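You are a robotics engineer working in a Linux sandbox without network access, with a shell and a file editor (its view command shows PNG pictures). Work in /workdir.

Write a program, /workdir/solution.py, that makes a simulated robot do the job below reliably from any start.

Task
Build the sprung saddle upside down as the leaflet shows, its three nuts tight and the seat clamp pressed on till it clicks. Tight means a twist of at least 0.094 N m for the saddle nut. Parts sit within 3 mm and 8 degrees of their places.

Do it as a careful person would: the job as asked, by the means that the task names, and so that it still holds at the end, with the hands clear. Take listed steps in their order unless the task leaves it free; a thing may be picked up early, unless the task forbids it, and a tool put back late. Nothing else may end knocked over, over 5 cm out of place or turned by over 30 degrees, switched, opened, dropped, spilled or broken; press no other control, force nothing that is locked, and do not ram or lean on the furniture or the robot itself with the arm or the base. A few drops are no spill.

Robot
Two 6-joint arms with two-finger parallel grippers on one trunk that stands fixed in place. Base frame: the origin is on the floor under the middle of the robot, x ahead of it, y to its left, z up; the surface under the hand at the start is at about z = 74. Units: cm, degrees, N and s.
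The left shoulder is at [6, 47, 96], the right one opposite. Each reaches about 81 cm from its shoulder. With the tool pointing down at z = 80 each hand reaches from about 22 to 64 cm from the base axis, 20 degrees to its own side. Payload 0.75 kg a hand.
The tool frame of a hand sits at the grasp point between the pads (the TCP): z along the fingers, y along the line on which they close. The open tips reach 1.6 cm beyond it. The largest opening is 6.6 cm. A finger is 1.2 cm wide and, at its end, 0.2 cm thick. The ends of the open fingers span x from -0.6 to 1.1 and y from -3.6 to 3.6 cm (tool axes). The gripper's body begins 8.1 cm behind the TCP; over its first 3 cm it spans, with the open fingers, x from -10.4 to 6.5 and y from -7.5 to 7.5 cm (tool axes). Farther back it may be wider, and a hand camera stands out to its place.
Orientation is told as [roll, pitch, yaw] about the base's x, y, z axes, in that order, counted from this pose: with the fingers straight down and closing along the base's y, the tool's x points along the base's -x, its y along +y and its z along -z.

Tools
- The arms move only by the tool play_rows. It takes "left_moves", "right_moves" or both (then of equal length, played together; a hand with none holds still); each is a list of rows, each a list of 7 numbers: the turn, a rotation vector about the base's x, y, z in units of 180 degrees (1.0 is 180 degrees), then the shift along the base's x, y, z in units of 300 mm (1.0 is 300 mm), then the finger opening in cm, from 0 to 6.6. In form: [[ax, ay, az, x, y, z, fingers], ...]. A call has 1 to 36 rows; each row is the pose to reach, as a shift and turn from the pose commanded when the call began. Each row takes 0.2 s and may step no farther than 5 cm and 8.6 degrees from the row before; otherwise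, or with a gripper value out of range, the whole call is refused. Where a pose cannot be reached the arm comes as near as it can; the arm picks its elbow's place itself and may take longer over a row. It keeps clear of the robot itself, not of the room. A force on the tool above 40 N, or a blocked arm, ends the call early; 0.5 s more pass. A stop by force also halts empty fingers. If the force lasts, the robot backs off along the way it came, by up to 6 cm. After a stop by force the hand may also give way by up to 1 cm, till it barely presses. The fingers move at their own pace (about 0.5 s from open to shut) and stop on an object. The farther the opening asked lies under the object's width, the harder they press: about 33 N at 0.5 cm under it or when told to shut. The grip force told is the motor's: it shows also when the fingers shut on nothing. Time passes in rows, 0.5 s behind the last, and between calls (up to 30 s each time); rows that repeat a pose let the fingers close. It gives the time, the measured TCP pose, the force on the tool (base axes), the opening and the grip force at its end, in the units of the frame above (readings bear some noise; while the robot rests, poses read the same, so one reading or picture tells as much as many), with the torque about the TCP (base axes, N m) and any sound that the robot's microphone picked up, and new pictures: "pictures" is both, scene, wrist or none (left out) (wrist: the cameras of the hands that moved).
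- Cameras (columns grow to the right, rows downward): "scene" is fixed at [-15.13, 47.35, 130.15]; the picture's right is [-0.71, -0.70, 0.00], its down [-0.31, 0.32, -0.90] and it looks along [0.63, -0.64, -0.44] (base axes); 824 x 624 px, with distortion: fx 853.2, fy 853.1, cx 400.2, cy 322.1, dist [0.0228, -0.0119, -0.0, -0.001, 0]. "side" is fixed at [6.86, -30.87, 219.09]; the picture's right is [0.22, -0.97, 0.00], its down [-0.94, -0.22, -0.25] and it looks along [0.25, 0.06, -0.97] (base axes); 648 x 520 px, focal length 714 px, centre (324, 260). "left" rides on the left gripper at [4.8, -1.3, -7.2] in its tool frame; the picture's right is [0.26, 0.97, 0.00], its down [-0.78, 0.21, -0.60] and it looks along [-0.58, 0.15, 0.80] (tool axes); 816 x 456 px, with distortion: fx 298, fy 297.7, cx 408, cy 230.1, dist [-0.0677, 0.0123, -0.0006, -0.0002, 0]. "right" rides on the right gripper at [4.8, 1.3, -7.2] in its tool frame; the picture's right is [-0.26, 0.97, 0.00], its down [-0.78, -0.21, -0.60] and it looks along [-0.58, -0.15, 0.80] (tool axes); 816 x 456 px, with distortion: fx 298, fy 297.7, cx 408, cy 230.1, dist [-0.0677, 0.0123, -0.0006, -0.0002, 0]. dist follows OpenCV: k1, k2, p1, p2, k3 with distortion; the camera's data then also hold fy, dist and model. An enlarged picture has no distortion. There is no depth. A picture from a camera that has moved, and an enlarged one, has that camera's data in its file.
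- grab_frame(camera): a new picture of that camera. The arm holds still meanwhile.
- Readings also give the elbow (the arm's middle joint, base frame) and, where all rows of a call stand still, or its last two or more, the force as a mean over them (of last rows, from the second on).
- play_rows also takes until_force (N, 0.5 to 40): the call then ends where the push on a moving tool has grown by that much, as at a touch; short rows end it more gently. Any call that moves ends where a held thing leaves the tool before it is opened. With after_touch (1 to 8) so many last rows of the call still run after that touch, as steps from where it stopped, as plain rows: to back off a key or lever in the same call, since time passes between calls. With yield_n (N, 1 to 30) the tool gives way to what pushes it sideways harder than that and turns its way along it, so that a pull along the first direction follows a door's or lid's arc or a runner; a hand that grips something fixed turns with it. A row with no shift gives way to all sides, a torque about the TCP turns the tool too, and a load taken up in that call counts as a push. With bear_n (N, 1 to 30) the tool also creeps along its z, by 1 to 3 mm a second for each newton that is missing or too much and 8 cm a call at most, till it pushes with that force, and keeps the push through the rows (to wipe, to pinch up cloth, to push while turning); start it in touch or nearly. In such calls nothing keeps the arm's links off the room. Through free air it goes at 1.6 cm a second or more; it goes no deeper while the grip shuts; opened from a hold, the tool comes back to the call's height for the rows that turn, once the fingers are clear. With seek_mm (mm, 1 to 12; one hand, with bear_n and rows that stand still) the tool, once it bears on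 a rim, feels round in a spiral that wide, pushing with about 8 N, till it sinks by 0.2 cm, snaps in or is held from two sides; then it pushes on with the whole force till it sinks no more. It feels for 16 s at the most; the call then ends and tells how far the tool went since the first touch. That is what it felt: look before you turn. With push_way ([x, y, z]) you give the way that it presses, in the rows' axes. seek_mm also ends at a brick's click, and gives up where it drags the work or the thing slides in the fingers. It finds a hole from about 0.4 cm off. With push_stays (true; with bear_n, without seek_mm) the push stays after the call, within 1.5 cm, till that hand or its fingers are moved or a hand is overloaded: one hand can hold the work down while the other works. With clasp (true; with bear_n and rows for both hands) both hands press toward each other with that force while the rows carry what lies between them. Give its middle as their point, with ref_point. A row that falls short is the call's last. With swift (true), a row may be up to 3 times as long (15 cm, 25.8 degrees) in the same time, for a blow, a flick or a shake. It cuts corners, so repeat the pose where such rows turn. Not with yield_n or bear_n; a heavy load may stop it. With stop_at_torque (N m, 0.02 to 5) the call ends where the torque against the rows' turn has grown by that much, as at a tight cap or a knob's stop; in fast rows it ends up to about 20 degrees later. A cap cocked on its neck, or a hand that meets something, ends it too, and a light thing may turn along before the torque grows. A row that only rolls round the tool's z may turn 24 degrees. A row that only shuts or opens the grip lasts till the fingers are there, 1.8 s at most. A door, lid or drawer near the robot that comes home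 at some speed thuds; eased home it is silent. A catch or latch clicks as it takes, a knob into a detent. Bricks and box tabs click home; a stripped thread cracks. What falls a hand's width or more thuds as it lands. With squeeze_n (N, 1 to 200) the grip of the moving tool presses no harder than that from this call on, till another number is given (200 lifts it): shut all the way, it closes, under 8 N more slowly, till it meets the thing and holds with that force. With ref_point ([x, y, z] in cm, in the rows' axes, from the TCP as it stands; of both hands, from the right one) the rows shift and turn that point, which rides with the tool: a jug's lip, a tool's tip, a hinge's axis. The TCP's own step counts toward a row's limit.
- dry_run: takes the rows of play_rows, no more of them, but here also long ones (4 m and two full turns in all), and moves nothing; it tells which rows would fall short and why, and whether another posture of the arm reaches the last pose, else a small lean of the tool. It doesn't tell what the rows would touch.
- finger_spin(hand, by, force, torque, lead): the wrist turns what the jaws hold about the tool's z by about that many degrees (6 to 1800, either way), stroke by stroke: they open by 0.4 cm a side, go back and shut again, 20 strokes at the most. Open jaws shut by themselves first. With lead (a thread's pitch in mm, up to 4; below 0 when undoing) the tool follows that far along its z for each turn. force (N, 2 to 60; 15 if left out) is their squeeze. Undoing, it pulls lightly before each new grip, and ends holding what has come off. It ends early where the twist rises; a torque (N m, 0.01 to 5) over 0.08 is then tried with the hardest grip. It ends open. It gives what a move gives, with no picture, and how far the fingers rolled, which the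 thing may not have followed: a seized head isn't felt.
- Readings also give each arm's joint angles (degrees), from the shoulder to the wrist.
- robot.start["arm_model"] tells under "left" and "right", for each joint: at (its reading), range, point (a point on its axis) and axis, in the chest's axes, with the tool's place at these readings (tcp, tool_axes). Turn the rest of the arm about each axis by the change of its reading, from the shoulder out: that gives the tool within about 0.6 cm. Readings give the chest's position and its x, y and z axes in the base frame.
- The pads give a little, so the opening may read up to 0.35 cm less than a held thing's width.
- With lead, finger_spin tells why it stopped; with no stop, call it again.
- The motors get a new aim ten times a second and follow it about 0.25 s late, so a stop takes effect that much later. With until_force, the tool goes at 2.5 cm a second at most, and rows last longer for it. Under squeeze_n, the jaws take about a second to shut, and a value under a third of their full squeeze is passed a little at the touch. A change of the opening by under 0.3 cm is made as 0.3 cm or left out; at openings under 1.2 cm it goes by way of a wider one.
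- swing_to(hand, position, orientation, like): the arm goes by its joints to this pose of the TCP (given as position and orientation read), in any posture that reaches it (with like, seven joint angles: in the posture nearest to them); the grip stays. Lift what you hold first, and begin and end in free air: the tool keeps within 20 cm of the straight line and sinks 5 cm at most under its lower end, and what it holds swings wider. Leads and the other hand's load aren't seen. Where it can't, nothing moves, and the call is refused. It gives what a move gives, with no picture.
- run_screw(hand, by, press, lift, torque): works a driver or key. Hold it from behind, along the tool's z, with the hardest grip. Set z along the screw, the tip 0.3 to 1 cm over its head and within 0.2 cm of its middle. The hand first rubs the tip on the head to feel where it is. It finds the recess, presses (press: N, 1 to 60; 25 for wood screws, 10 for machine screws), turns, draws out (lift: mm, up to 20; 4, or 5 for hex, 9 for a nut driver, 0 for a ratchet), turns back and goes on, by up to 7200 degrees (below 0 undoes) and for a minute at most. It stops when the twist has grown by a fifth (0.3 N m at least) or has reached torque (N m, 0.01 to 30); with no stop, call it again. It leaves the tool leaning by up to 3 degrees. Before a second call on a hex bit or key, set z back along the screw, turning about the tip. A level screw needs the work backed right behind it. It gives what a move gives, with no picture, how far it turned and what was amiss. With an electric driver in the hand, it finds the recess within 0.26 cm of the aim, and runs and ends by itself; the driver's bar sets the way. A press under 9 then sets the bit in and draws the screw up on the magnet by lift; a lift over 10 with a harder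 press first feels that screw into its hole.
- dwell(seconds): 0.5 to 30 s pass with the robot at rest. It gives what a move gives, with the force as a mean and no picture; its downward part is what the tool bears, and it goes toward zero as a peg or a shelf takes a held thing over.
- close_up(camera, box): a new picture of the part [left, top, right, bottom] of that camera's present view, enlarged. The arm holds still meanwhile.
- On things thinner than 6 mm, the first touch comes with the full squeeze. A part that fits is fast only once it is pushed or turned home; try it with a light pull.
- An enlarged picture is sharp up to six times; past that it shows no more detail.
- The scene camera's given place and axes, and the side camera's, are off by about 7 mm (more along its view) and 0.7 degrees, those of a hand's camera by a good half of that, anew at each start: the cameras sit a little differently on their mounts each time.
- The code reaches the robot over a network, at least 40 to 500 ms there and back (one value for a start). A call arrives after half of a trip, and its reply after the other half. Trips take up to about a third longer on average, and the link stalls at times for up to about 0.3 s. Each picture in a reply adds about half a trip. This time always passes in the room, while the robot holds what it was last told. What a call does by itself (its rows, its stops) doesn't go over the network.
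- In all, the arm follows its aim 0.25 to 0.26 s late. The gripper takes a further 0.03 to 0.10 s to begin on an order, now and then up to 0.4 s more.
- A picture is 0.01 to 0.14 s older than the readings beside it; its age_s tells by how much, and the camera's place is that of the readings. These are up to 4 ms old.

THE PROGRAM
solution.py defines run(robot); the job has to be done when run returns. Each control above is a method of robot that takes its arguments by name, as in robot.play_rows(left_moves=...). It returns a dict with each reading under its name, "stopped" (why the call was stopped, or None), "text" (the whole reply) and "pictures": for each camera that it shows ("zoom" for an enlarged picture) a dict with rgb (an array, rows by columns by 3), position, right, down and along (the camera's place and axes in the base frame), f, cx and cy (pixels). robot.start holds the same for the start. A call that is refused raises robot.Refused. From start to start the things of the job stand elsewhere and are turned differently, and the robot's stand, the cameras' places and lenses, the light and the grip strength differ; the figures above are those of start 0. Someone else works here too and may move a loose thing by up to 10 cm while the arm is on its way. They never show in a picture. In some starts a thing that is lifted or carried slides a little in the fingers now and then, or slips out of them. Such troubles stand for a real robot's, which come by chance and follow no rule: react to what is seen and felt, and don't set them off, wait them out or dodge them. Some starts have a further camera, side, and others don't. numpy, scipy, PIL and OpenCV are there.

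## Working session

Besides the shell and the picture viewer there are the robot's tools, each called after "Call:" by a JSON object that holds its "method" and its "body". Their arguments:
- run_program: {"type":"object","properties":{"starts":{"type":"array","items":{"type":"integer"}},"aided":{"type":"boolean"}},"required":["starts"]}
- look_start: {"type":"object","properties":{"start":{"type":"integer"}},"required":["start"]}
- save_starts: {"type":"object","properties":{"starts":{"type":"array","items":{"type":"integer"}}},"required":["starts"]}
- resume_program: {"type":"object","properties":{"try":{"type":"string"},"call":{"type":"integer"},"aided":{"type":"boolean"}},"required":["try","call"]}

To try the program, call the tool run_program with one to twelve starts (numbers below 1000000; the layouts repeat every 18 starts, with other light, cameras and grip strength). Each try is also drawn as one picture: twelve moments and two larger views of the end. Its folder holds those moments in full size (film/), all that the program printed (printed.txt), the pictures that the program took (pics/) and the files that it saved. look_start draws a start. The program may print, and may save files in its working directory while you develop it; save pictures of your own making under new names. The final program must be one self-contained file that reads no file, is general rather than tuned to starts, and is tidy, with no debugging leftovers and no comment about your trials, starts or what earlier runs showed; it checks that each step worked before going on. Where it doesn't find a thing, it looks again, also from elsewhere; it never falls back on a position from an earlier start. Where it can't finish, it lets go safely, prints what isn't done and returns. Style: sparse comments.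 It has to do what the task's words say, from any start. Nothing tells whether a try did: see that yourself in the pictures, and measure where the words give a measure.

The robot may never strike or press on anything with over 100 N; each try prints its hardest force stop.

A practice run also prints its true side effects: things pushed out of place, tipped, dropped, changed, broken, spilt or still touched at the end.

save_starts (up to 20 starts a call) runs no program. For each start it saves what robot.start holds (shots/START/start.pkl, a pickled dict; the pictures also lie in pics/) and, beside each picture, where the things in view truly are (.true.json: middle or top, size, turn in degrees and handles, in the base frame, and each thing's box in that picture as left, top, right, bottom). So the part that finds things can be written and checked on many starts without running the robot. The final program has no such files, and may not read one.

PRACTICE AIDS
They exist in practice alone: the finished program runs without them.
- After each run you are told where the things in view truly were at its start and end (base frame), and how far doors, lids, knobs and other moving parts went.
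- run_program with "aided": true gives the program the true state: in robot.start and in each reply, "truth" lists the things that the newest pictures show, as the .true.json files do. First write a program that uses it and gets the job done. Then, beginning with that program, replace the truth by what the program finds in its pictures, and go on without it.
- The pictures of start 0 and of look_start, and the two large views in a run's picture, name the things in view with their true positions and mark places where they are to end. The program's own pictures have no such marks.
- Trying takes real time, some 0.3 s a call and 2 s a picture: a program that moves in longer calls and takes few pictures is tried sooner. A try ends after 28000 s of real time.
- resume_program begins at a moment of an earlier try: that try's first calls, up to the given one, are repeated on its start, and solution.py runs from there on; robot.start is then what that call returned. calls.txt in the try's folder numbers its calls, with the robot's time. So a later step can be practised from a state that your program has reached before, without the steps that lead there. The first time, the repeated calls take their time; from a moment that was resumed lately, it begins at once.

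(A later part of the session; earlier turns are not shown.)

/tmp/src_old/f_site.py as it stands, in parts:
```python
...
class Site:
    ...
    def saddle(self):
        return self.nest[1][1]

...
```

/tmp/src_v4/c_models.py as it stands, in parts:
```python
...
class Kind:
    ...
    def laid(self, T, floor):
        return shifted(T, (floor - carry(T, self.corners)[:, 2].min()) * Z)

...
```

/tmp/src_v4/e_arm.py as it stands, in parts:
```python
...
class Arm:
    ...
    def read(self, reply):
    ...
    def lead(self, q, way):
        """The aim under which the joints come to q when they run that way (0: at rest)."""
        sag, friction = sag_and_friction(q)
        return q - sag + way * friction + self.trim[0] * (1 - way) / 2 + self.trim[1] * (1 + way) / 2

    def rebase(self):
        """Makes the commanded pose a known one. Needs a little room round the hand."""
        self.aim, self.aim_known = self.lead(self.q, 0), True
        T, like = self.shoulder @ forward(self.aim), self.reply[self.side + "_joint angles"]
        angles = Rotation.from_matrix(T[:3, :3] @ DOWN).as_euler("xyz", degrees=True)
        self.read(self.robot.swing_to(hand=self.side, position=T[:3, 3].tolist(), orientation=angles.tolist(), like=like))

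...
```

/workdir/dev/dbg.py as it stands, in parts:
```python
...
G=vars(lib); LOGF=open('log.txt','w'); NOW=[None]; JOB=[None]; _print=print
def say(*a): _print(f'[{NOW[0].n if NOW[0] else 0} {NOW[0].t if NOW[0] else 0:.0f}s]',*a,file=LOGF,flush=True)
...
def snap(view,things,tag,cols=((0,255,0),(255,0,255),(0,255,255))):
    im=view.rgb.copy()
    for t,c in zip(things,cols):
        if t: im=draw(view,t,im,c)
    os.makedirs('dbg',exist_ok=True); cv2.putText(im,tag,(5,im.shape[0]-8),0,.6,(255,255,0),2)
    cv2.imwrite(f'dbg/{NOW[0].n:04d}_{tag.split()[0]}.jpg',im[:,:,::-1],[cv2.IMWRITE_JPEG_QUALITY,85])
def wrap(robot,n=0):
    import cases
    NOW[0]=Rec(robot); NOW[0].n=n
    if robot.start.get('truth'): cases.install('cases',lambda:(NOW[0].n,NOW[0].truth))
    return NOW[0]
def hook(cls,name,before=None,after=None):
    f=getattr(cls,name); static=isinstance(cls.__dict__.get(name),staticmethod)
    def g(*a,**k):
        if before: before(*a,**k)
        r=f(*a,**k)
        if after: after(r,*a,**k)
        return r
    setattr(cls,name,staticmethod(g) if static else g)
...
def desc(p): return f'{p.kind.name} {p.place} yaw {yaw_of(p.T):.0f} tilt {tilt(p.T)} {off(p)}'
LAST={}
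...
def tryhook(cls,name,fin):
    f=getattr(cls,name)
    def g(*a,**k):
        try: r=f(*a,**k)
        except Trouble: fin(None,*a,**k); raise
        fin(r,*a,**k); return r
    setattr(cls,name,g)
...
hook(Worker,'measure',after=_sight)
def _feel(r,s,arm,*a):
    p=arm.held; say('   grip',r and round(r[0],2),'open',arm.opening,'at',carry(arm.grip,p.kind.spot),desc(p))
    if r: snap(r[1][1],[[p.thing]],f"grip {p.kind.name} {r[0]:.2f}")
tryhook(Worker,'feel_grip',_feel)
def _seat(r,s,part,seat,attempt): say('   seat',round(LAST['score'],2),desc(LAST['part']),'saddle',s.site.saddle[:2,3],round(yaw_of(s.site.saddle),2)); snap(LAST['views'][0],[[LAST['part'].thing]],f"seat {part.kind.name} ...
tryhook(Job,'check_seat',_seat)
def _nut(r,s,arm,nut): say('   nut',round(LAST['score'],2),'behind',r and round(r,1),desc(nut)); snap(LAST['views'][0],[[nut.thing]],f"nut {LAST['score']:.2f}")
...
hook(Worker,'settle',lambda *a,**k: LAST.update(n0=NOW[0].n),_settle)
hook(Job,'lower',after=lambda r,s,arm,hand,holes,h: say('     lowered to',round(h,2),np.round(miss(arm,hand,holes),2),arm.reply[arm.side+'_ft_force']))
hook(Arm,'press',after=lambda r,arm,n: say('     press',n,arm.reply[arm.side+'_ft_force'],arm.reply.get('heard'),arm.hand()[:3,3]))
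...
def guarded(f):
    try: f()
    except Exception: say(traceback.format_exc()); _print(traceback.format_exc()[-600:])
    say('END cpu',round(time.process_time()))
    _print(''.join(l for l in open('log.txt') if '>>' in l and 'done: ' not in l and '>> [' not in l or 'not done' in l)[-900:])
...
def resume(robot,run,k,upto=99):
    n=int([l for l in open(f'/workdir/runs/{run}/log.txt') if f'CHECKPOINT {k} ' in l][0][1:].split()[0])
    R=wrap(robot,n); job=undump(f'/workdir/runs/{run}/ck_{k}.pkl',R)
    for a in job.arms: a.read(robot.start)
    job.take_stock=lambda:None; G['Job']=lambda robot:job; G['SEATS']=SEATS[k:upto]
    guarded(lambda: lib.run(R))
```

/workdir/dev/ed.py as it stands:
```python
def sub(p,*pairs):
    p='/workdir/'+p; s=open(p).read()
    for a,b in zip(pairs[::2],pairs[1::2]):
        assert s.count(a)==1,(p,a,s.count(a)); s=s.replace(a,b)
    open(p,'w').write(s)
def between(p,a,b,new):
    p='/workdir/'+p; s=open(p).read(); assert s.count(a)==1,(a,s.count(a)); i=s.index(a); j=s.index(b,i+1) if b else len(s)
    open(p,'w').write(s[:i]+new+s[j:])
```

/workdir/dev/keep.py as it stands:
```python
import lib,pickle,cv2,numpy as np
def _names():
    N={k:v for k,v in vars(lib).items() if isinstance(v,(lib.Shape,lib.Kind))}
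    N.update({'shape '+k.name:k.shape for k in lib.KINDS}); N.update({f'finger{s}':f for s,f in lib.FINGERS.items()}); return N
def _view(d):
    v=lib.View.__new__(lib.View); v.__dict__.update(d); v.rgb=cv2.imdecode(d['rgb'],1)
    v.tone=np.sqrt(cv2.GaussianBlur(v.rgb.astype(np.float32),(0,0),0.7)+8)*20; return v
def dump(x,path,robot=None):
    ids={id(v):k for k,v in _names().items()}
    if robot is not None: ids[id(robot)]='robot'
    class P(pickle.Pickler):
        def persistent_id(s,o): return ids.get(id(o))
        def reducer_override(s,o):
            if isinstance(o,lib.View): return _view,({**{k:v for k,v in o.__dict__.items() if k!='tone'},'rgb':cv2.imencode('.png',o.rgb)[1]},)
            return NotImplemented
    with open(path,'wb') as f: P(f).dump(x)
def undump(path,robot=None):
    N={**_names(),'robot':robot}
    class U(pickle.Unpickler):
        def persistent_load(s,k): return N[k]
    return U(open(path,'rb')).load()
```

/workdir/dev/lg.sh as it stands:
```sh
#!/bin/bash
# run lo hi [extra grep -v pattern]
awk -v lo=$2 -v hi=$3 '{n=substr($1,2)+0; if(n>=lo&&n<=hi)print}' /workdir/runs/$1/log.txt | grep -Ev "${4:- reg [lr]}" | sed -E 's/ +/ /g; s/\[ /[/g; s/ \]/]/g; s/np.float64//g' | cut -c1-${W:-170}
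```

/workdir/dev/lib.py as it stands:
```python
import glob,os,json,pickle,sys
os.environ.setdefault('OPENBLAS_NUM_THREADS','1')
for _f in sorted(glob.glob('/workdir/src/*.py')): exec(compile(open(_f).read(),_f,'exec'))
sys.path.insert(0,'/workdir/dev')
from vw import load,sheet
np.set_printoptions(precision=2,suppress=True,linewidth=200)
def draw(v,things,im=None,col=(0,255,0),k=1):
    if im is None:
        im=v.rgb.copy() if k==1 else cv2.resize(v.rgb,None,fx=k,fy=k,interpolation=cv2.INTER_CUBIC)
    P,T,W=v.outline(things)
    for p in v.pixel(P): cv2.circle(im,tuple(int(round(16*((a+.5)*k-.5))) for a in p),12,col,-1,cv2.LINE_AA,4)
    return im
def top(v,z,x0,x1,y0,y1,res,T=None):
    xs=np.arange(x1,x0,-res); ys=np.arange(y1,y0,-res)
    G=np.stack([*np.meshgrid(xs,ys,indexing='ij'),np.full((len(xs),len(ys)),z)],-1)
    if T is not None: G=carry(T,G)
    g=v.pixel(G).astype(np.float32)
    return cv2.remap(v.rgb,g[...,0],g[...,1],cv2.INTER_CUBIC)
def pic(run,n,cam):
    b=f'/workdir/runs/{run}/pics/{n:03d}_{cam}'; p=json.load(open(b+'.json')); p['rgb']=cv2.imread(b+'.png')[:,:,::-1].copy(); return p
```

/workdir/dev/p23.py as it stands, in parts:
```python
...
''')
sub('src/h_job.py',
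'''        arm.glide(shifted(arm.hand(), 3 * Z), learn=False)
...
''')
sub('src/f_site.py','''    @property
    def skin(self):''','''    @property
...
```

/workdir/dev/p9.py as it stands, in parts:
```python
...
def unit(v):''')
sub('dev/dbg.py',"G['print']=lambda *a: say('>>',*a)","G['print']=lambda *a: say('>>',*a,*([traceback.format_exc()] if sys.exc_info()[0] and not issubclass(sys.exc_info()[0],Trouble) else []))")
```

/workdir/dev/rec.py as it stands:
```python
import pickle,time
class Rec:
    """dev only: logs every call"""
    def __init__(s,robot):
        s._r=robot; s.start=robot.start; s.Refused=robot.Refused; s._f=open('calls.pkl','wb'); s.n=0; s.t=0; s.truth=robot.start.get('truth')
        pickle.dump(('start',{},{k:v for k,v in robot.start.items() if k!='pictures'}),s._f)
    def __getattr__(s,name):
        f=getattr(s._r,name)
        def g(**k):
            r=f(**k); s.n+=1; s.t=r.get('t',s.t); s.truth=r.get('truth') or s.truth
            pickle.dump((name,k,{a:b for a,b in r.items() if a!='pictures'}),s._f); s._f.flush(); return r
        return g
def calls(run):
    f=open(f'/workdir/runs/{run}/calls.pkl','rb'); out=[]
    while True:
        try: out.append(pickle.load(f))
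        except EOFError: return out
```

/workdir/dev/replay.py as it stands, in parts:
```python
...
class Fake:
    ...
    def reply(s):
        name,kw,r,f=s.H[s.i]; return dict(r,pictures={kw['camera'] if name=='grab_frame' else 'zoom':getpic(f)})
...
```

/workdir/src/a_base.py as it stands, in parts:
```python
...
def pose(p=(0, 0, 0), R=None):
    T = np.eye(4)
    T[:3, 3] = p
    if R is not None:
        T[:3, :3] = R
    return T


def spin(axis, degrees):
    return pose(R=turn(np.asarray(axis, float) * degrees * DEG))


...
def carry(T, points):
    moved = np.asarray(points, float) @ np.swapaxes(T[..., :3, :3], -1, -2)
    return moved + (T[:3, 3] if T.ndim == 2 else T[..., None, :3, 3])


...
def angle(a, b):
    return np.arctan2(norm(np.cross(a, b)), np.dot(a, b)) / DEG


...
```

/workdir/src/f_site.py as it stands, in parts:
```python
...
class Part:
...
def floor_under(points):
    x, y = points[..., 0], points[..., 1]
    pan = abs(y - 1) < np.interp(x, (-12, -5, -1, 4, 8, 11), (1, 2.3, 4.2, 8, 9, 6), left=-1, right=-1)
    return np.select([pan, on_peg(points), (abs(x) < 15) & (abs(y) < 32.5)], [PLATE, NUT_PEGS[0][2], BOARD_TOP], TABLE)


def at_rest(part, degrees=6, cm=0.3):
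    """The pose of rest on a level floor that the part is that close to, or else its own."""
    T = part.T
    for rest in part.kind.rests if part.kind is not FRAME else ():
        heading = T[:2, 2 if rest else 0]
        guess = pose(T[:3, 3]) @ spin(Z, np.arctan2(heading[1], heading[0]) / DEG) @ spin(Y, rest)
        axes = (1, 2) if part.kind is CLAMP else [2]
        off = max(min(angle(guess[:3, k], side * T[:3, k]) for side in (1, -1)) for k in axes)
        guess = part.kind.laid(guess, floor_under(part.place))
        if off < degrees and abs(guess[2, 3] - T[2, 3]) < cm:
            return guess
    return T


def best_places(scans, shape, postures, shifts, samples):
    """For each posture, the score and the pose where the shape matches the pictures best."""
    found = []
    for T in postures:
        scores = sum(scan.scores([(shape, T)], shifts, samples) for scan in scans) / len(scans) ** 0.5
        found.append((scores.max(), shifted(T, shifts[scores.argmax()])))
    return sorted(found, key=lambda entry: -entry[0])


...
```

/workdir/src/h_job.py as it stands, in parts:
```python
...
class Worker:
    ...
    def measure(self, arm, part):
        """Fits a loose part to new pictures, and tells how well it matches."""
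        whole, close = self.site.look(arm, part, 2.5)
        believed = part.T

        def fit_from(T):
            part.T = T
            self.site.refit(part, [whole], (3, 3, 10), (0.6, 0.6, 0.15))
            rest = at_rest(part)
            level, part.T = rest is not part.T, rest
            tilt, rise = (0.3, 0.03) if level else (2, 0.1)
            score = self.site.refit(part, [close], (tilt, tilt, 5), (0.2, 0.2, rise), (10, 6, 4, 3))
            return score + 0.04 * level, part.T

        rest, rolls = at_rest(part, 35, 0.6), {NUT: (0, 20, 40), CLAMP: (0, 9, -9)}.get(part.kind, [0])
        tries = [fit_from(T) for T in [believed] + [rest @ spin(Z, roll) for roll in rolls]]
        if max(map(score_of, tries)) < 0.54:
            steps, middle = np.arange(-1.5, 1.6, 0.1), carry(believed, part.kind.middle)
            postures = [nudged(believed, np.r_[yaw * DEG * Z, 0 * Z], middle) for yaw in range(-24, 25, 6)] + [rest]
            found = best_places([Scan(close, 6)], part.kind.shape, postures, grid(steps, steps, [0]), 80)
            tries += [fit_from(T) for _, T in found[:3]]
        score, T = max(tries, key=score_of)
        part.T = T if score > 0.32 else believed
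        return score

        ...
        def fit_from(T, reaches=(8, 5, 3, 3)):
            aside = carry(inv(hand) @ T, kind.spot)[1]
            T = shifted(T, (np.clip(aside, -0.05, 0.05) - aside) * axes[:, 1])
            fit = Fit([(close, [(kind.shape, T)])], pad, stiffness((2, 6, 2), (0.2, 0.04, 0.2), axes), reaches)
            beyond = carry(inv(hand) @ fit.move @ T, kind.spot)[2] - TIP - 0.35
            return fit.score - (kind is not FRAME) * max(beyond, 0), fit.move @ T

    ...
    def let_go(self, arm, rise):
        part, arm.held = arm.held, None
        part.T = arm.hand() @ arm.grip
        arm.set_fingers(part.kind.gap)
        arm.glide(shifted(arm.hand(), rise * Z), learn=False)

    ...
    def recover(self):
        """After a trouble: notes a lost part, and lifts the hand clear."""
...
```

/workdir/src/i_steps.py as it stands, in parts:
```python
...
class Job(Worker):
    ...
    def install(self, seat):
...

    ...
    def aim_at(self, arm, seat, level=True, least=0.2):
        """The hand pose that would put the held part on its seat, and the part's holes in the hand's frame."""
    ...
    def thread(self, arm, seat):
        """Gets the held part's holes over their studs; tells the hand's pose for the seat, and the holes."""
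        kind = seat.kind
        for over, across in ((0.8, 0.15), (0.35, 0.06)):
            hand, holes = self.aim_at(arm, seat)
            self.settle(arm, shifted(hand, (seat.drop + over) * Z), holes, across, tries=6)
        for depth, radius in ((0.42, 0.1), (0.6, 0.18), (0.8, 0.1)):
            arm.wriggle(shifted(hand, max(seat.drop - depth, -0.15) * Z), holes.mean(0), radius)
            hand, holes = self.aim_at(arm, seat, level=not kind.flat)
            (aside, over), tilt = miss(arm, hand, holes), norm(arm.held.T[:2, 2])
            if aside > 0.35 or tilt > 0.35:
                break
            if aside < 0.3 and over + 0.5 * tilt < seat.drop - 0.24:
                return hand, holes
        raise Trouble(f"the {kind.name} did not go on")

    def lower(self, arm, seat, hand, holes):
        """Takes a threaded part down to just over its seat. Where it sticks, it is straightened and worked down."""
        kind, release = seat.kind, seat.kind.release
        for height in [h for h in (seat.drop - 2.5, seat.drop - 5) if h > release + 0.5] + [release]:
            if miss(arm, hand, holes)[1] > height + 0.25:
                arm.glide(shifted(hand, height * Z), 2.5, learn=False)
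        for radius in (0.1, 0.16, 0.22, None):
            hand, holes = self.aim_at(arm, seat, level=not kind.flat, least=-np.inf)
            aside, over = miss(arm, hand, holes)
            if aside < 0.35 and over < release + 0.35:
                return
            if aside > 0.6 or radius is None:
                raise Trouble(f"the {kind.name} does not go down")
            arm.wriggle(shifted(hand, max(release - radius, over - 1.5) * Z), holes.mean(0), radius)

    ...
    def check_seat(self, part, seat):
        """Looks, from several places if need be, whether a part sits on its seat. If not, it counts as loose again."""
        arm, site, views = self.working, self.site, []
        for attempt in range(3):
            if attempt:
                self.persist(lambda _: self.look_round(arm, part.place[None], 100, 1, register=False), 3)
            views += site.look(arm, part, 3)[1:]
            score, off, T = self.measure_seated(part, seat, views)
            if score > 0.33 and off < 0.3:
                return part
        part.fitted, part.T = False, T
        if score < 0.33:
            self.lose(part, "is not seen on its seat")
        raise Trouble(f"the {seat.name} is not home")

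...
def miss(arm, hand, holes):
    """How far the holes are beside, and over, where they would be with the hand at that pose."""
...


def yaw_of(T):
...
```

```bash
cd /workdir; sed -i 's/if score > 0.33 and off < 0.3:/if score > 0.4 and off < 0.3:/; s/        if score < 0.33:\r//' src/i_steps.py; sed -i 's/        if score < 0.33:/        if score < 0.4:/' src/i_steps.py; dev/lg.sh 022_start4 735 775 | grep -v settled| head -40; cd dev; python e1.py sight clamp >/dev/null
```

```text
[735 1293s] pick right seat clamp [-9.66 -17.94 76.34] yaw 126 tilt 89.7 err [-0.16 -0.14 -0.06] yaw -144.0 tilt 90 lean 0 q [26. 12. 141. 4. 26. 81.]
[738 1298s] sight 0.37 sight seat clamp [-9.53 -17.86 76.33] yaw 130 tilt 90.0 err [-0.03 -0.06 -0.07] yaw -144.0 tilt 90
[745 1308s] grip 0.64 open 2.82 at [-0.04 -0.01 1.01] seat clamp [-9.53 -18.25 79.27] yaw -50 tilt 73.9 err [-0.03 -0.05 -0.03] yaw -140.0 tilt 74
[745 1308s] set_down right (array([1.99, -15.99, 76.33]), (90.0))
[749 1316s] grip 0.68 open 2.82 at [-0.05 -0.01 1.06] seat clamp [1.83 -16.04 78.65] yaw 120 tilt 89.9 err [-0.07 -0.04 0.05] yaw 30.0 tilt 90
[755 1324s] sight 0.26 sight seat clamp [1.93 -16.01 76.33] yaw -60 tilt 90.0 err [0.13 -0.41 -0.07] yaw 31.0 tilt 73
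[755 1324s] >> the seat clamp is not where it was
[755 1324s] recover
[758 1330s] survey ['right'] [-11.07 -29.01] [14.93 -3.01] 99 4
[766 1344s] find_parts cpu 3.0 missing ['seat clamp'] leaflet (array([29.94, 5.53]), -5)
[766 1344s] doubtful 4
[769 1350s] sight 0.59 find_parts seat clamp [1.76 -15.6 76.35] yaw -59 tilt 72.9 err [-0.04 0. -0.05] yaw 31.0 tilt 73
[771 1350s] pick right seat clamp [1.76 -15.6 76.35] yaw -59 tilt 72.9 err [-0.04 0. -0.05] yaw 31.0 tilt 73 lean 48 q [-1. 41. 100. 45. 72. -146.]
[774 1357s] sight 0.51 sight seat clamp [1.7 -15.63 76.34] yaw -60 tilt 72.9 err [-0.1 -0.03 -0.06] yaw 31.0 tilt 73
```

View /tmp/a.png

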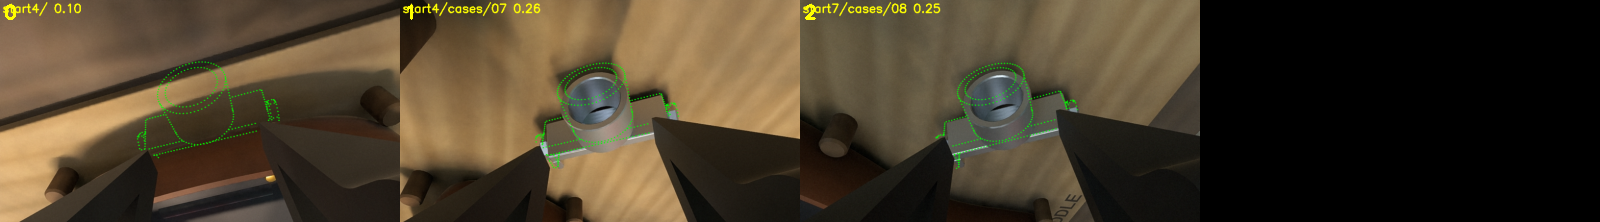

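```bash
cd /workdir/dev; cat > p24.py <<'EOF'
from ed import *
between('src/f_site.py','def at_rest(','def best_places(','''def rests_near(part, degrees, cm):
    """The poses of rest on a level floor that the part is that close to, or else its own."""
    T, found = part.T, []
    for rest in part.kind.rests if part.kind is not FRAME else ():
        heading = T[:2, 2 if rest else 0]
        guess = pose(T[:3, 3]) @ spin(Z, np.arctan2(heading[1], heading[0]) / DEG) @ spin(Y, rest)
        axes = (1, 2) if part.kind is CLAMP else [2]
        off = max(min(angle(guess[:3, k], side * T[:3, k]) for side in (1, -1)) for k in axes)
        guess = part.kind.laid(guess, floor_under(part.place))
        if off < degrees and abs(guess[2, 3] - T[2, 3]) < cm:
            found.append(guess)
    return found or [T]


def at_rest(part, degrees=6, cm=0.3):
    return rests_near(part, degrees, cm)[0]


''')
sub('src/h_job.py','''        rest, rolls = at_rest(part, 35, 0.6), {NUT: (0, 20, 40), CLAMP: (0, 9, -9)}.get(part.kind, [0])
        tries = [fit_from(T) for T in [believed] + [rest @ spin(Z, roll) for roll in rolls]]
''','''        rests, rolls = rests_near(part, 35, 0.6), {NUT: (0, 20, 40), CLAMP: (0, 9, -9)}.get(part.kind, [0])
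        tries = [fit_from(T) for T in [believed] + [rest @ spin(Z, roll) for rest in rests for roll in rolls]]
''','for yaw in range(-24, 25, 6)] + [rest]','for yaw in range(-24, 25, 6)] + rests')
sub('dev/dbg.py',"""def _seat(r,s,part,seat,attempt): say('   seat',round(LAST['score'],2),desc(LAST['part']),'saddle',s.site.saddle[:2,3],round(yaw_of(s.site.saddle),2)); snap(LAST['views'][0],[[LAST['part'].thing]],f"seat {part.kind.name} {LAST['score']:.2f}")
tryhook(Job,'check_seat',_seat)""","""def _seat(r,s,part,seat,views): p=Part(part.kind,r[2]); say('   seat',round(r[0],2),'off',round(r[1],2),desc(p),'saddle',s.site.saddle[:2,3],round(yaw_of(s.site.saddle),2)); snap(views[-1],[[p.thing]],f"seat {part.kind.name} {r[0]:.2f}")
hook(Job,'measure_seated',after=_seat)""",
"""hook(Job,'lower',after=lambda r,s,arm,hand,holes,h: say('     lowered to',round(h,2),np.round(miss(arm,hand,holes),2),arm.reply[arm.side+'_ft_force']))""",
"""hook(Job,'aim_at',after=lambda r,s,arm,seat,*a,**k: say('     aim',sys._getframe(2).f_code.co_name,np.round(miss(arm,*r),2),arm.reply[arm.side+'_ft_force']))""",
"def _feel(r,s,arm,*a):","def _feel(r,s,arm,*a,**k):")
EOF
python p24.py; python e1.py sight 2>&1 | tail -22
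cat > /workdir/solution.py <<'EOF'
import sys; sys.path.insert(0,'/workdir/dev'); from dbg import *
def run(robot): resume(robot,'022_start0',5,6)
EOF
```

```text
021_start4/0802_sight.pkl seat clamp 0.1 [22.98 19.14 -0.22] -0.4
021_start5/0179_sight.pkl spring 0.43 [ 0.03 -0.02  0.06] -0.1
021_start7/0100_sight.pkl cushion 0.04 [8.83 0.48 0.06] 0.2
021_start7/0496_sight.pkl washer 0.45 [-0.02  0.07 -0.  ] 0.1
022_start0/cases/0094_measure.pkl cushion 0.05 [-8.26  3.18  0.  ] 0.0
022_start0/cases/0110_measure.pkl cushion 0.44 [0.11 0.   0.02] 0.1
022_start0/cases/0334_measure.pkl washer 0.45 [0.02 0.07 0.  ] 0.0
022_start1/cases/0298_measure.pkl washer 0.42 [-0.    0.06  0.01] 0.0
022_start3/cases/0075_measure.pkl cushion 0.09 [-5.52  0.66  0.05] 0.1
022_start4/cases/0231_measure.pkl spacer 0.75 [ 0.26 -0.14 -0.04] -0.2
022_start7/cases/0160_measure.pkl spring 0.07 [-8.58 -2.73 -0.06] 0.1
022_start7/cases/0349_measure.pkl washer 0.41 [-0.03  0.06  0.01] 0.1
cushion 47 score [0.04 0.5  0.67] xy [0.05 0.12 8.85] z [-0.04  0.01  0.04  0.05  0.06] tilt [0.15 0.22 0.25] cpu 0.09
spring 45 score [0.07 0.53 0.67] xy [0.08 0.14 9.01] z [-0.06 -0.04 -0.01  0.02  0.06] tilt [0.13 0.3  0.44] cpu 0.09
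spacer 17 score [0.47 0.6  0.71] xy [0.05 0.1  0.3 ] z [-0.04 -0.01  0.02  0.03  0.04] tilt [0.06 0.19 0.25] cpu 0.06
rail frame 12 score [0.65 0.66 0.73] xy [0.07 0.08 0.08] z [0.02 0.05 0.12 0.14 0.18] tilt [0.4  0.79 0.85] cpu 0.1
washer 26 score [0.41 0.45 0.53] xy [0.05 0.07 0.08] z [-0.03 -0.02  0.    0.01  0.02] tilt [0.06 0.1  0.12] cpu 0.17
nut 42 score [0.6  0.61 0.68] xy [0.04 0.09 0.2 ] z [-0.    0.01  0.02  0.03  0.04] tilt [0.07 0.14 0.22] cpu 0.1
seat clamp 29 score [0.1  0.51 0.58] xy [ 0.08  0.16 29.9 ] z [-0.22 -0.05  0.01  0.04  0.09] tilt [0.12 0.39 0.45] cpu 0.3
```

Call:
{"method": "resume_program", "body": {"try": "022_start0", "call": 258, "aided": true}}

```text
start 0: the program ran to its end; ended at 449 s after 1 calls; force stops 0; side effects: none; picture: runs/023_start0/film.png
truly, at the start (base frame, cm): spring cushion middle [56.8, 17.6, 74.4], turned 20.0 degrees; coil spring middle [37.9, 12.9, 76.5], turned 81.0 degrees; saddle washer middle [41.0, 7.0, 75.8], turned -90.0 degrees; spring cushion middle [46.1, -0.2, 75.3], turned 178.0 degrees; coil spring middle [53.6, -2.2, 77.4], turned -112.0 degrees; saddle washer middle [41.0, 1.5, 75.8], turned -90.0 degrees; nose spacer middle [29.6, 1.1, 76.4], turned 64.0 degrees; rail frame middle [43.1, -55.3, 75.2], turned -15.0 degrees; saddle nut middle [34.0, 7.0, 76.0], turned -90.0 degrees; saddle nut middle [34.0, 1.5, 76.0], turned -90.0 degrees; saddle nut middle [34.0, -4.0, 76.0], turned -90.0 degrees; seat clamp middle [38.4, -37.5, 76.3], turned 100.0 degrees; saddle top middle [44.1, -21.0, 80.5], turned -90.0 degrees; saddle board middle [44.5, -22.0, 76.4], turned -90.0 degrees
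truly, at the end (base frame, cm): spring cushion middle [51.5, -15.3, 78.9], turned -16.0 degrees; coil spring middle [51.4, -15.4, 81.8], turned 97.0 degrees; saddle washer middle [41.0, 7.0, 75.8], turned -90.0 degrees; spring cushion middle [51.5, -26.9, 78.9], turned 165.0 degrees; coil spring middle [51.5, -26.9, 81.8], turned -111.0 degrees; saddle washer middle [41.0, 1.5, 75.8], turned -90.0 degrees; nose spacer middle [35.5, -21.2, 80.0], turned 80.0 degrees; rail frame middle [43.1, -55.3, 75.2], turned -15.0 degrees; saddle nut middle [34.0, 7.0, 76.0], turned -90.0 degrees; saddle nut middle [34.0, 1.5, 76.0], turned -90.0 degrees; saddle nut middle [34.0, -4.0, 76.0], turned -90.0 degrees; seat clamp middle [38.5, -37.7, 76.4], turned 100.0 degrees; saddle board middle [44.5, -22.0, 76.4], turned -90.0 degrees; saddle top middle [43.9, -21.2, 80.5], turned -90.0 degrees; saddle leaflet middle [75.2, -13.7, 87.3], turned -82.0 degrees
  if before: before(*a,**k)
               ~~~~~~^^^^^^^^
  File "/workdir/dev/dbg.py", line 91, in _install
    JOB[0]=job; k=SEATS.index(seat); job.robot.dwell(seconds=.5); dump(job,f'ck_{k}.pkl',job.robot); say('CHECKPOINT',k,seat.name,'cpu',round(time.process_time()))
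                                                                  ~~~~^^^^^^^^^^^^^^^^^^^^^^^^^^^^^
  File "/workdir/dev/keep.py", line 16, in dump
    with open(path,'wb') as f: P(f).dump(x)
                               ~~~~~~~~~^^^
_pickle.PicklingError: Can't pickle <class 'lib.Job'>: it's not the same object as lib.Job
```

```bash
cd /workdir/dev; python - <<'EOF'
from ed import *
sub('dev/dbg.py',"job.take_stock=lambda:None; G['Job']=lambda robot:job; G['SEATS']=SEATS[k:upto]","Job.take_stock=lambda s:None; Job.__init__=lambda s,robot:s.__dict__.update(job.__dict__); G['SEATS']=SEATS[k:upto]")
EOF
```

```text
(no output)
```

Call:
{"method": "resume_program", "body": {"try": "022_start0", "call": 258, "aided": true}}

```text
start 0: the program ran to its end; ended at 507 s after 40 calls; force stops 0; side effects: none; picture: runs/024_start0/film.png
truly, at the start (base frame, cm): spring cushion middle [56.8, 17.6, 74.4], turned 20.0 degrees; coil spring middle [37.9, 12.9, 76.5], turned 81.0 degrees; saddle washer middle [41.0, 7.0, 75.8], turned -90.0 degrees; spring cushion middle [46.1, -0.2, 75.3], turned 178.0 degrees; coil spring middle [53.6, -2.2, 77.4], turned -112.0 degrees; saddle washer middle [41.0, 1.5, 75.8], turned -90.0 degrees; nose spacer middle [29.6, 1.1, 76.4], turned 64.0 degrees; rail frame middle [43.1, -55.3, 75.2], turned -15.0 degrees; saddle nut middle [34.0, 7.0, 76.0], turned -90.0 degrees; saddle nut middle [34.0, 1.5, 76.0], turned -90.0 degrees; saddle nut middle [34.0, -4.0, 76.0], turned -90.0 degrees; seat clamp middle [38.4, -37.5, 76.3], turned 100.0 degrees; saddle top middle [44.1, -21.0, 80.5], turned -90.0 degrees; saddle board middle [44.5, -22.0, 76.4], turned -90.0 degrees
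truly, at the end (base frame, cm): spring cushion middle [51.5, -15.3, 78.9], turned -16.0 degrees; coil spring middle [51.4, -15.4, 81.8], turned 97.0 degrees; saddle washer middle [41.0, 7.0, 75.8], turned -90.0 degrees; spring cushion middle [51.5, -26.9, 78.9], turned 165.0 degrees; coil spring middle [51.5, -26.9, 81.8], turned -111.0 degrees; saddle washer middle [41.0, 1.5, 75.8], turned -90.0 degrees; nose spacer middle [35.5, -21.2, 80.0], turned 80.0 degrees; rail frame middle [43.5, -21.2, 83.2], turned -90.0 degrees; saddle nut middle [34.0, 7.0, 76.0], turned -90.0 degrees; saddle nut middle [34.0, 1.5, 76.0], turned -90.0 degrees; saddle nut middle [34.0, -4.0, 76.0], turned -90.0 degrees; seat clamp middle [38.5, -37.7, 76.4], turned 100.0 degrees; saddle board middle [44.5, -22.0, 76.4], turned -90.0 degrees; saddle top middle [43.9, -21.2, 80.5], turned -90.0 degrees
```

```bash
cd /workdir; dev/lg.sh 024_start0 258 330 | head -60
```

```text
[259 449s] CHECKPOINT 5 rail frame cpu 0
[261 449s] pick right rail frame [-1.47 -33.33 75.25] yaw 75 tilt 6.8 err [-0.07 -0.03 0.05] yaw -15.0 tilt 7 lean 7 q [-7. 30. 107. -9. 51. -79.]
[264 453s] sight 0.74 sight rail frame [-1.46 -33.34 75.26] yaw 75 tilt 6.9 err [-0.06 -0.04 0.06] yaw -15.0 tilt 7
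[265 457s] settled 1 [[0.4, 0.1, 0.1]]
[268 462s] settled 3 [[0.0, -0.3, 0.7]]
[273 467s] grip 0.79 open 5.04 at [0.28 -0.01 1.07] rail frame [-1.59 -33.3 78.27] yaw 75 tilt 7.1 err [-0.09 0. 0.07] yaw -15.0 tilt 7
[277 473s] grip 0.71 open 5.04 at [0.27 -0.01 1.05] rail frame [-1.05 0.67 87.04] yaw 0 tilt 0.3 err [-0.05 -0.03 0.04] yaw -90.0 tilt 0
[277 473s] aim thread [0.18 3.78] [3.9, 2.4, 0.0]
[278 476s] settled 1 [[-0.7, 0.6, -1.7], [-0.7, 0.6, -1.6], [-0.8, 0.6, -1.1]]
[280 476s] grip 0.7 open 5.04 at [0.28 -0.01 1.05] rail frame [-1.17 0.79 85.76] yaw 0 tilt 0.3 err [-0.07 -0.01 0.06] yaw -90.0 tilt 0
[280 476s] aim thread [0.14 2.49] [1.4, 0.5, -2.7]
[284 484s] settled 4 [[-0.0, 0.1, -0.3], [-0.2, 0.1, -0.5], [-0.1, 0.4, -0.5]]
[285 489s] wriggled 0.1 [-0.6 0. -0.8]
[287 489s] grip 0.69 open 5.04 at [0.28 -0.01 1.06] rail frame [-1.1 0.77 84.57] yaw 0 tilt 1.2 err [-0. -0.03 0.07] yaw -90.0 tilt 1
[287 489s] aim thread [0.12 1.46] [4.4, 3.0, -1.9]
[290 492s] grip 0.7 open 5.04 at [0.28 -0.01 1.06] rail frame [-1.09 0.8 83.59] yaw 0 tilt 0.5 err [-0.09 -0. 0.09] yaw -90.0 tilt 0
[290 492s] aim lower [0.08 0.39] [-2.3, -1.0, -2.2]
[294 498s] seat 0.72 off 0.08 rail frame [-1.07 0.77 83.31] yaw 0 tilt 0.4 err [-0.07 -0.03 0.11] yaw -90.0 tilt 0 saddle [-0.23 -0.17] 0.16
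[294 498s] >> done: rail frame
[294 498s] recover
[298 506s] END cpu 3
```

```bash
cd /workdir; cat dev/keep.py dev/rec.py; sed -n 280,292p runs/022_start0/calls.txt | cut -c1-200; cat >> dev/dbg.py <<'EOF'
def from_case(robot,run,k,name):
    R=wrap(robot,int(name[:4])); job=undump(f'/workdir/runs/{run}/ck_{k}.pkl',R)
    views,arm,site,part,truth=undump(f'/workdir/runs/{run}/cases/{name}.pkl',R)
    job.site=site; setattr(job,arm.side,arm); job.arms=[job.left,job.right]; job.working=arm
    for a in job.arms: a.read(robot.start)
    return job,arm,SEATS[k]
EOF
cat > /workdir/solution.py <<'EOF'
import sys; sys.path.insert(0,'/workdir/dev'); from dbg import *
def run(robot):
    job,arm,seat=from_case(robot,'022_start0',5,'0284_feel_grip')
    def go():
        arm.aim=arm.lead(arm.q,0); arm.aim_known=False
        hand,holes=job.aim_at(arm,seat)
        say('now',miss(arm,hand,holes))
        arm.rebase()
        job.lower(arm,seat,hand,holes)
        part=arm.held; part.fitted=True; job.let_go(arm,3); part.T=pose(carry(job.site.saddle,seat.T[:3,3]),job.site.saddle[:3,:3])
        job.check_seat(part,seat)
    guarded(go)
EOF
```

```text
import lib,pickle,cv2,numpy as np
def _names():
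    N={k:v for k,v in vars(lib).items() if isinstance(v,(lib.Shape,lib.Kind))}
    N.update({'shape '+k.name:k.shape for k in lib.KINDS}); N.update({f'finger{s}':f for s,f in lib.FINGERS.items()}); return N
def _view(d):
    v=lib.View.__new__(lib.View); v.__dict__.update(d); v.rgb=cv2.imdecode(d['rgb'],1)
    v.tone=np.sqrt(cv2.GaussianBlur(v.rgb.astype(np.float32),(0,0),0.7)+8)*20; return v
def dump(x,path,robot=None):
    ids={id(v):k for k,v in _names().items()}
    if robot is not None: ids[id(robot)]='robot'
    class P(pickle.Pickler):
        def persistent_id(s,o): return ids.get(id(o))
        def reducer_override(s,o):
            if isinstance(o,lib.View): return _view,({**{k:v for k,v in o.__dict__.items() if k!='tone'},'rgb':cv2.imencode('.png',o.rgb)[1]},)
            return NotImplemented
    with open(path,'wb') as f: P(f).dump(x)
def undump(path,robot=None):
    N={**_names(),'robot':robot}
    class U(pickle.Unpickler):
        def persistent_load(s,k): return N[k]
    return U(open(path,'rb')).load()
import pickle,time
class Rec:
    """dev only: logs every call"""
    def __init__(s,robot):
        s._r=robot; s.start=robot.start; s.Refused=robot.Refused; s._f=open('calls.pkl','wb'); s.n=0; s.t=0; s.truth=robot.start.get('truth')
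        pickle.dump(('start',{},{k:v for k,v in robot.start.items() if k!='pictures'}),s._f)
    def __getattr__(s,name):
        f=getattr(s._r,name)
        def g(**k):
            r=f(**k); s.n+=1; s.t=r.get('t',s.t); s.truth=r.get('truth') or s.truth
            pickle.dump((name,k,{a:b for a,b in r.items() if a!='pictures'}),s._f); s._f.flush(); return r
        return g
def calls(run):
    f=open(f'/workdir/runs/{run}/calls.pkl','rb'); out=[]
    while True:
        try: out.append(pickle.load(f))
        except EOFError: return out
280 477.4 s play_rows
281 479.0 s play_rows
282 484.3 s play_rows
283 484.6 s grab_frame
284 485.1 s close_up
285 487.6 s play_rows
286 489.4 s play_rows
287 491.6 s play_rows
288 493.9 s play_rows
289 494.2 s grab_frame
290 494.7 s close_up
291 496.6 s play_rows
292 498.3 s play_rows
```

Call:
{"method": "resume_program", "body": {"try": "022_start0", "call": 286, "aided": true}}

```text
start 0: the program ran to its end; ended at 514 s after 15 calls; force stops 0; side effects: sad frame is still touched; picture: runs/025_start0/film.png
truly, at the start (base frame, cm): spring cushion middle [56.8, 17.6, 74.4], turned 20.0 degrees; coil spring middle [37.9, 12.9, 76.5], turned 81.0 degrees; saddle washer middle [41.0, 7.0, 75.8], turned -90.0 degrees; spring cushion middle [46.1, -0.2, 75.3], turned 178.0 degrees; coil spring middle [53.6, -2.2, 77.4], turned -112.0 degrees; saddle washer middle [41.0, 1.5, 75.8], turned -90.0 degrees; nose spacer middle [29.6, 1.1, 76.4], turned 64.0 degrees; rail frame middle [43.1, -55.3, 75.2], turned -15.0 degrees; saddle nut middle [34.0, 7.0, 76.0], turned -90.0 degrees; saddle nut middle [34.0, 1.5, 76.0], turned -90.0 degrees; saddle nut middle [34.0, -4.0, 76.0], turned -90.0 degrees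; seat clamp middle [38.4, -37.5, 76.3], turned 100.0 degrees; saddle top middle [44.1, -21.0, 80.5], turned -90.0 degrees; saddle board middle [44.5, -22.0, 76.4], turned -90.0 degrees
truly, at the end (base frame, cm): spring cushion middle [51.6, -15.2, 78.9], turned -15.0 degrees; coil spring middle [51.5, -15.2, 81.8], turned 97.0 degrees; saddle washer middle [41.0, 7.0, 75.8], turned -90.0 degrees; spring cushion middle [51.6, -26.8, 78.9], turned 165.0 degrees; coil spring middle [51.6, -26.8, 81.8], turned -111.0 degrees; saddle washer middle [41.0, 1.5, 75.8], turned -90.0 degrees; nose spacer middle [35.6, -21.1, 80.0], turned 80.0 degrees; rail frame middle [43.6, -21.1, 83.8], turned -90.0 degrees; saddle nut middle [34.0, 7.0, 76.0], turned -90.0 degrees; saddle nut middle [34.0, 1.5, 76.0], turned -90.0 degrees; saddle nut middle [34.0, -4.0, 76.0], turned -90.0 degrees; seat clamp middle [38.5, -37.7, 76.4], turned 100.0 degrees; saddle top middle [44.0, -21.1, 80.5], turned -90.0 degrees; saddle board middle [44.5, -22.0, 76.4], turned -90.0 degrees; saddle leaflet middle [75.2, -13.7, 87.3], turned -82.0 degrees
Traceback (most recent call last):
  File "/workdir/dev/dbg.py", line 94, in guarded
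    try: f()
         ~^^
  File "solution.py", line 9, in go
    job.lower(arm,seat,hand,holes)
    ~~~~~~~~~^^^^^^^^^^^^^^^^^^^^^
  File "/workdir/src/i_steps.py", line 83, in lower
    raise Trouble(f"the {kind.name} does not go down")
lib.Trouble: the rail frame does not go down
```

```bash
cd /workdir; dev/lg.sh 025_start0 258 330 | head -60
```

```text
[286 0s] grip 0.66 open 5.04 at [0.31 -0.01 0.98] rail frame [-1.09 0.84 84.14] yaw 0 tilt 4.7 err [0.01 0.04 0.14] yaw -90.0 tilt 5
[286 0s] aim go [0.19 1.5] [-3.3, -1.1, 5.5]
[286 0s] now ((0.1926366606880521), (1.5002900565299058))
[290 494s] grip 0.67 open 5.04 at [0.31 -0.01 0.96] rail frame [-1.13 0.84 84.15] yaw 0 tilt 4.7 err [-0.03 0.04 0.05] yaw -90.0 tilt 5
[290 494s] aim lower [0.21 1.51] [-2.7, -2.4, -0.9]
[291 500s] wriggled 0.1 [1.2 0.8 6.3]
[293 500s] grip 0.65 open 5.04 at [0.32 -0.02 0.95] rail frame [-1.1 0.85 84.12] yaw -0 tilt 4.5 err [-0.1 -0.05 0.02] yaw -90.0 tilt 5
[293 500s] aim lower [0.2 1.45] [-1.9, 0.4, 5.9]
[294 507s] wriggled 0.16 [1.3 1. 7.2]
[296 507s] grip 0.64 open 5.04 at [0.33 -0.01 0.93] rail frame [-1.09 0.89 84.13] yaw 0 tilt 4.2 err [-0.09 -0.01 0.03] yaw -90.0 tilt 5
[296 507s] aim lower [0.2 1.42] [-3.4, -2.6, 0.6]
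[297 513s] wriggled 0.22 [1. 1.1 5.1]
[299 513s] grip 0.67 open 5.04 at [0.31 -0.01 0.92] rail frame [-1.01 0.91 83.84] yaw 0 tilt 2.0 err [-0.11 0.01 0.04] yaw -90.0 tilt 2
[299 513s] aim lower [0.11 0.81] [-1.0, -0.6, -1.5]
[299 513s] Traceback (most recent call last):
[299 513s] END cpu 2
```

```bash
cd /workdir/dev; python - <<'EOF'
from ed import *
sub('src/i_steps.py','''        for depth, radius in ((0.42, 0.1), (0.6, 0.18), (0.8, 0.1)):
''','''        wriggles, past = ((0.42, 0.1), (0.6, 0.18), (0.8, 0.1)), 0.24
        if kind is FRAME:
            wriggles, past = ((0.42, 0.1), (0.9, 0.13), (1.0, 0.22)), 0.6
        for depth, radius in wriggles:
''','over + 0.5 * tilt < seat.drop - 0.24:','over + 0.5 * tilt < seat.drop - past:',
'for radius in (0.1, 0.16, 0.22, None):','for radius in (0.12, 0.22, 0.22, None):')
EOF
cat > /workdir/solution.py <<'EOF'
import sys; sys.path.insert(0,'/workdir/dev'); from dbg import *
def run(robot):
    job,arm,seat=from_case(robot,'022_start0',5,'0284_feel_grip')
    def go():
        arm.aim=arm.lead(arm.q,0); arm.aim_known=False
        job.recover()
        job.install(seat)
    guarded(go)
EOF
```

```text
(no output)
```

Call:
{"method": "resume_program", "body": {"try": "022_start0", "call": 286, "aided": true}}

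```text
start 0: the program ran to its end; ended at 527 s after 28 calls; force stops 0; side effects: none; picture: runs/026_start0/film.png
truly, at the start (base frame, cm): spring cushion middle [56.8, 17.6, 74.4], turned 20.0 degrees; coil spring middle [37.9, 12.9, 76.5], turned 81.0 degrees; saddle washer middle [41.0, 7.0, 75.8], turned -90.0 degrees; spring cushion middle [46.1, -0.2, 75.3], turned 178.0 degrees; coil spring middle [53.6, -2.2, 77.4], turned -112.0 degrees; saddle washer middle [41.0, 1.5, 75.8], turned -90.0 degrees; nose spacer middle [29.6, 1.1, 76.4], turned 64.0 degrees; rail frame middle [43.1, -55.3, 75.2], turned -15.0 degrees; saddle nut middle [34.0, 7.0, 76.0], turned -90.0 degrees; saddle nut middle [34.0, 1.5, 76.0], turned -90.0 degrees; saddle nut middle [34.0, -4.0, 76.0], turned -90.0 degrees; seat clamp middle [38.4, -37.5, 76.3], turned 100.0 degrees; saddle top middle [44.1, -21.0, 80.5], turned -90.0 degrees; saddle board middle [44.5, -22.0, 76.4], turned -90.0 degrees
truly, at the end (base frame, cm): spring cushion middle [51.5, -15.3, 78.9], turned -16.0 degrees; coil spring middle [51.4, -15.3, 81.8], turned 97.0 degrees; saddle washer middle [41.0, 7.0, 75.8], turned -90.0 degrees; spring cushion middle [51.5, -26.9, 78.9], turned 165.0 degrees; coil spring middle [51.5, -26.9, 81.8], turned -111.0 degrees; saddle washer middle [41.0, 1.5, 75.8], turned -90.0 degrees; nose spacer middle [35.5, -21.2, 80.0], turned 80.0 degrees; rail frame middle [43.4, -21.2, 83.2], turned -90.0 degrees; saddle nut middle [34.0, 7.0, 76.0], turned -90.0 degrees; saddle nut middle [34.0, 1.5, 76.0], turned -90.0 degrees; saddle nut middle [34.0, -4.0, 76.0], turned -90.0 degrees; seat clamp middle [38.5, -37.7, 76.4], turned 100.0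 degrees; saddle top middle [43.9, -21.1, 80.5], turned -90.0 degrees; saddle board middle [44.5, -22.0, 76.4], turned -90.0 degrees; saddle leaflet middle [75.2, -13.7, 87.3], turned -82.0 degrees
```

```bash
cd /workdir; dev/lg.sh 026_start0 258 430 | head -60
cat > /workdir/solution.py <<'EOF'
import sys; sys.path.insert(0,'/workdir/dev'); from dbg import *
def run(robot):
    job,arm,seat=from_case(robot,'022_start0',5,'0284_feel_grip')
    def go():
        arm.aim=arm.lead(arm.q,0); arm.aim_known=False
        arm.rebase()
        part=arm.held; part.fitted=True; job.let_go(arm,3); part.T=pose(carry(job.site.saddle,seat.T[:3,3]),job.site.saddle[:3,:3])
        try: job.check_seat(part,seat)
        except Trouble as e:
            say(e); job.recover(); job.install(seat)
    guarded(go)
EOF
```

```text
[284 0s] recover
[287 494s] CHECKPOINT 5 rail frame cpu 0
[289 494s] grip 0.67 open 5.04 at [0.31 -0.01 0.98] rail frame [-1.23 0.77 85.81] yaw 0 tilt 6.8 err [-0.03 -0.03 0.11] yaw -90.0 tilt 7
[293 497s] grip 0.69 open 5.04 at [0.28 -0.01 0.98] rail frame [-1.23 0.75 86.95] yaw 0 tilt 7.7 err [-0.03 -0.05 0.05] yaw -90.0 tilt 8
[293 497s] aim thread [0.37 4.74] [3.4, 2.8, -0.9]
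[295 502s] settled 2 [[0.3, -1.1, -0.9], [-0.2, -1.1, -0.7], [0.1, -0.4, -0.8]]
[297 502s] grip 0.72 open 5.04 at [0.28 -0.01 0.98] rail frame [-1.09 0.72 85.81] yaw 0 tilt 0.2 err [-0.09 0.02 0.11] yaw -90.0 tilt 0
[297 502s] aim thread [0.16 2.54] [0.8, -0.1, -2.0]
[299 507s] settled 2 [[0.3, -0.1, -0.7], [-0.1, -0.1, -0.6], [0.0, 0.4, 0.0]]
[300 512s] wriggled 0.1 [-0.2 0.5 -1.8]
[302 512s] grip 0.69 open 5.04 at [0.28 -0.01 0.98] rail frame [-1.15 0.82 84.51] yaw -0 tilt 1.5 err [-0.05 0.02 0.11] yaw -90.0 tilt 2
[302 512s] aim thread [0.13 1.41] [2.2, 1.2, -2.3]
[303 518s] wriggled 0.13 [0.2 0.5 2.2]
[305 518s] grip 0.69 open 5.04 at [0.28 -0.01 0.98] rail frame [-1.12 0.84 84.37] yaw 0 tilt 0.5 err [-0.12 0.04 0.07] yaw -90.0 tilt 1
[305 518s] aim thread [0.07 1.14] [0.4, 1.5, -2.2]
[308 521s] grip 0.67 open 5.04 at [0.28 -0.01 0.98] rail frame [-1.15 0.82 83.49] yaw 0 tilt 0.9 err [-0.05 0.02 0.09] yaw -90.0 tilt 1
[308 521s] aim lower [0.11 0.31] [-0.6, -0.8, -2.1]
[312 526s] seat 0.68 off 0.09 rail frame [-1.11 0.83 83.3] yaw -0 tilt 0.5 err [-0.01 0.03 0.1] yaw -90.0 tilt 0 saddle [-0.26 -0.15] 0.18
[312 526s] END cpu 3
```

Call:
{"method": "resume_program", "body": {"try": "022_start0", "call": 286, "aided": true}}

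```text
start 0: the program ran to its end; ended at 555 s after 50 calls; force stops 0; side effects: none; picture: runs/027_start0/film.png
truly, at the start (base frame, cm): spring cushion middle [56.8, 17.6, 74.4], turned 20.0 degrees; coil spring middle [37.9, 12.9, 76.5], turned 81.0 degrees; saddle washer middle [41.0, 7.0, 75.8], turned -90.0 degrees; spring cushion middle [46.1, -0.2, 75.3], turned 178.0 degrees; coil spring middle [53.6, -2.2, 77.4], turned -112.0 degrees; saddle washer middle [41.0, 1.5, 75.8], turned -90.0 degrees; nose spacer middle [29.6, 1.1, 76.4], turned 64.0 degrees; rail frame middle [43.1, -55.3, 75.2], turned -15.0 degrees; saddle nut middle [34.0, 7.0, 76.0], turned -90.0 degrees; saddle nut middle [34.0, 1.5, 76.0], turned -90.0 degrees; saddle nut middle [34.0, -4.0, 76.0], turned -90.0 degrees; seat clamp middle [38.4, -37.5, 76.3], turned 100.0 degrees; saddle top middle [44.1, -21.0, 80.5], turned -90.0 degrees; saddle board middle [44.5, -22.0, 76.4], turned -90.0 degrees
truly, at the end (base frame, cm): spring cushion middle [51.5, -15.3, 78.9], turned -16.0 degrees; coil spring middle [51.4, -15.4, 81.8], turned 96.0 degrees; saddle washer middle [41.0, 7.0, 75.8], turned -90.0 degrees; spring cushion middle [51.5, -26.9, 78.9], turned 165.0 degrees; coil spring middle [51.5, -26.9, 81.8], turned -111.0 degrees; saddle washer middle [41.0, 1.5, 75.8], turned -90.0 degrees; nose spacer middle [35.5, -21.2, 80.0], turned 80.0 degrees; rail frame middle [43.5, -21.2, 83.2], turned -90.0 degrees; saddle nut middle [34.0, 7.0, 76.0], turned -90.0 degrees; saddle nut middle [34.0, 1.5, 76.0], turned -90.0 degrees; saddle nut middle [34.0, -4.0, 76.0], turned -90.0 degrees; seat clamp middle [38.5, -37.7, 76.4], turned 100.0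 degrees; saddle top middle [43.9, -21.2, 80.5], turned -90.0 degrees; saddle board middle [44.5, -22.0, 76.4], turned -90.0 degrees; saddle leaflet middle [75.2, -13.7, 87.3], turned -82.0 degrees
```

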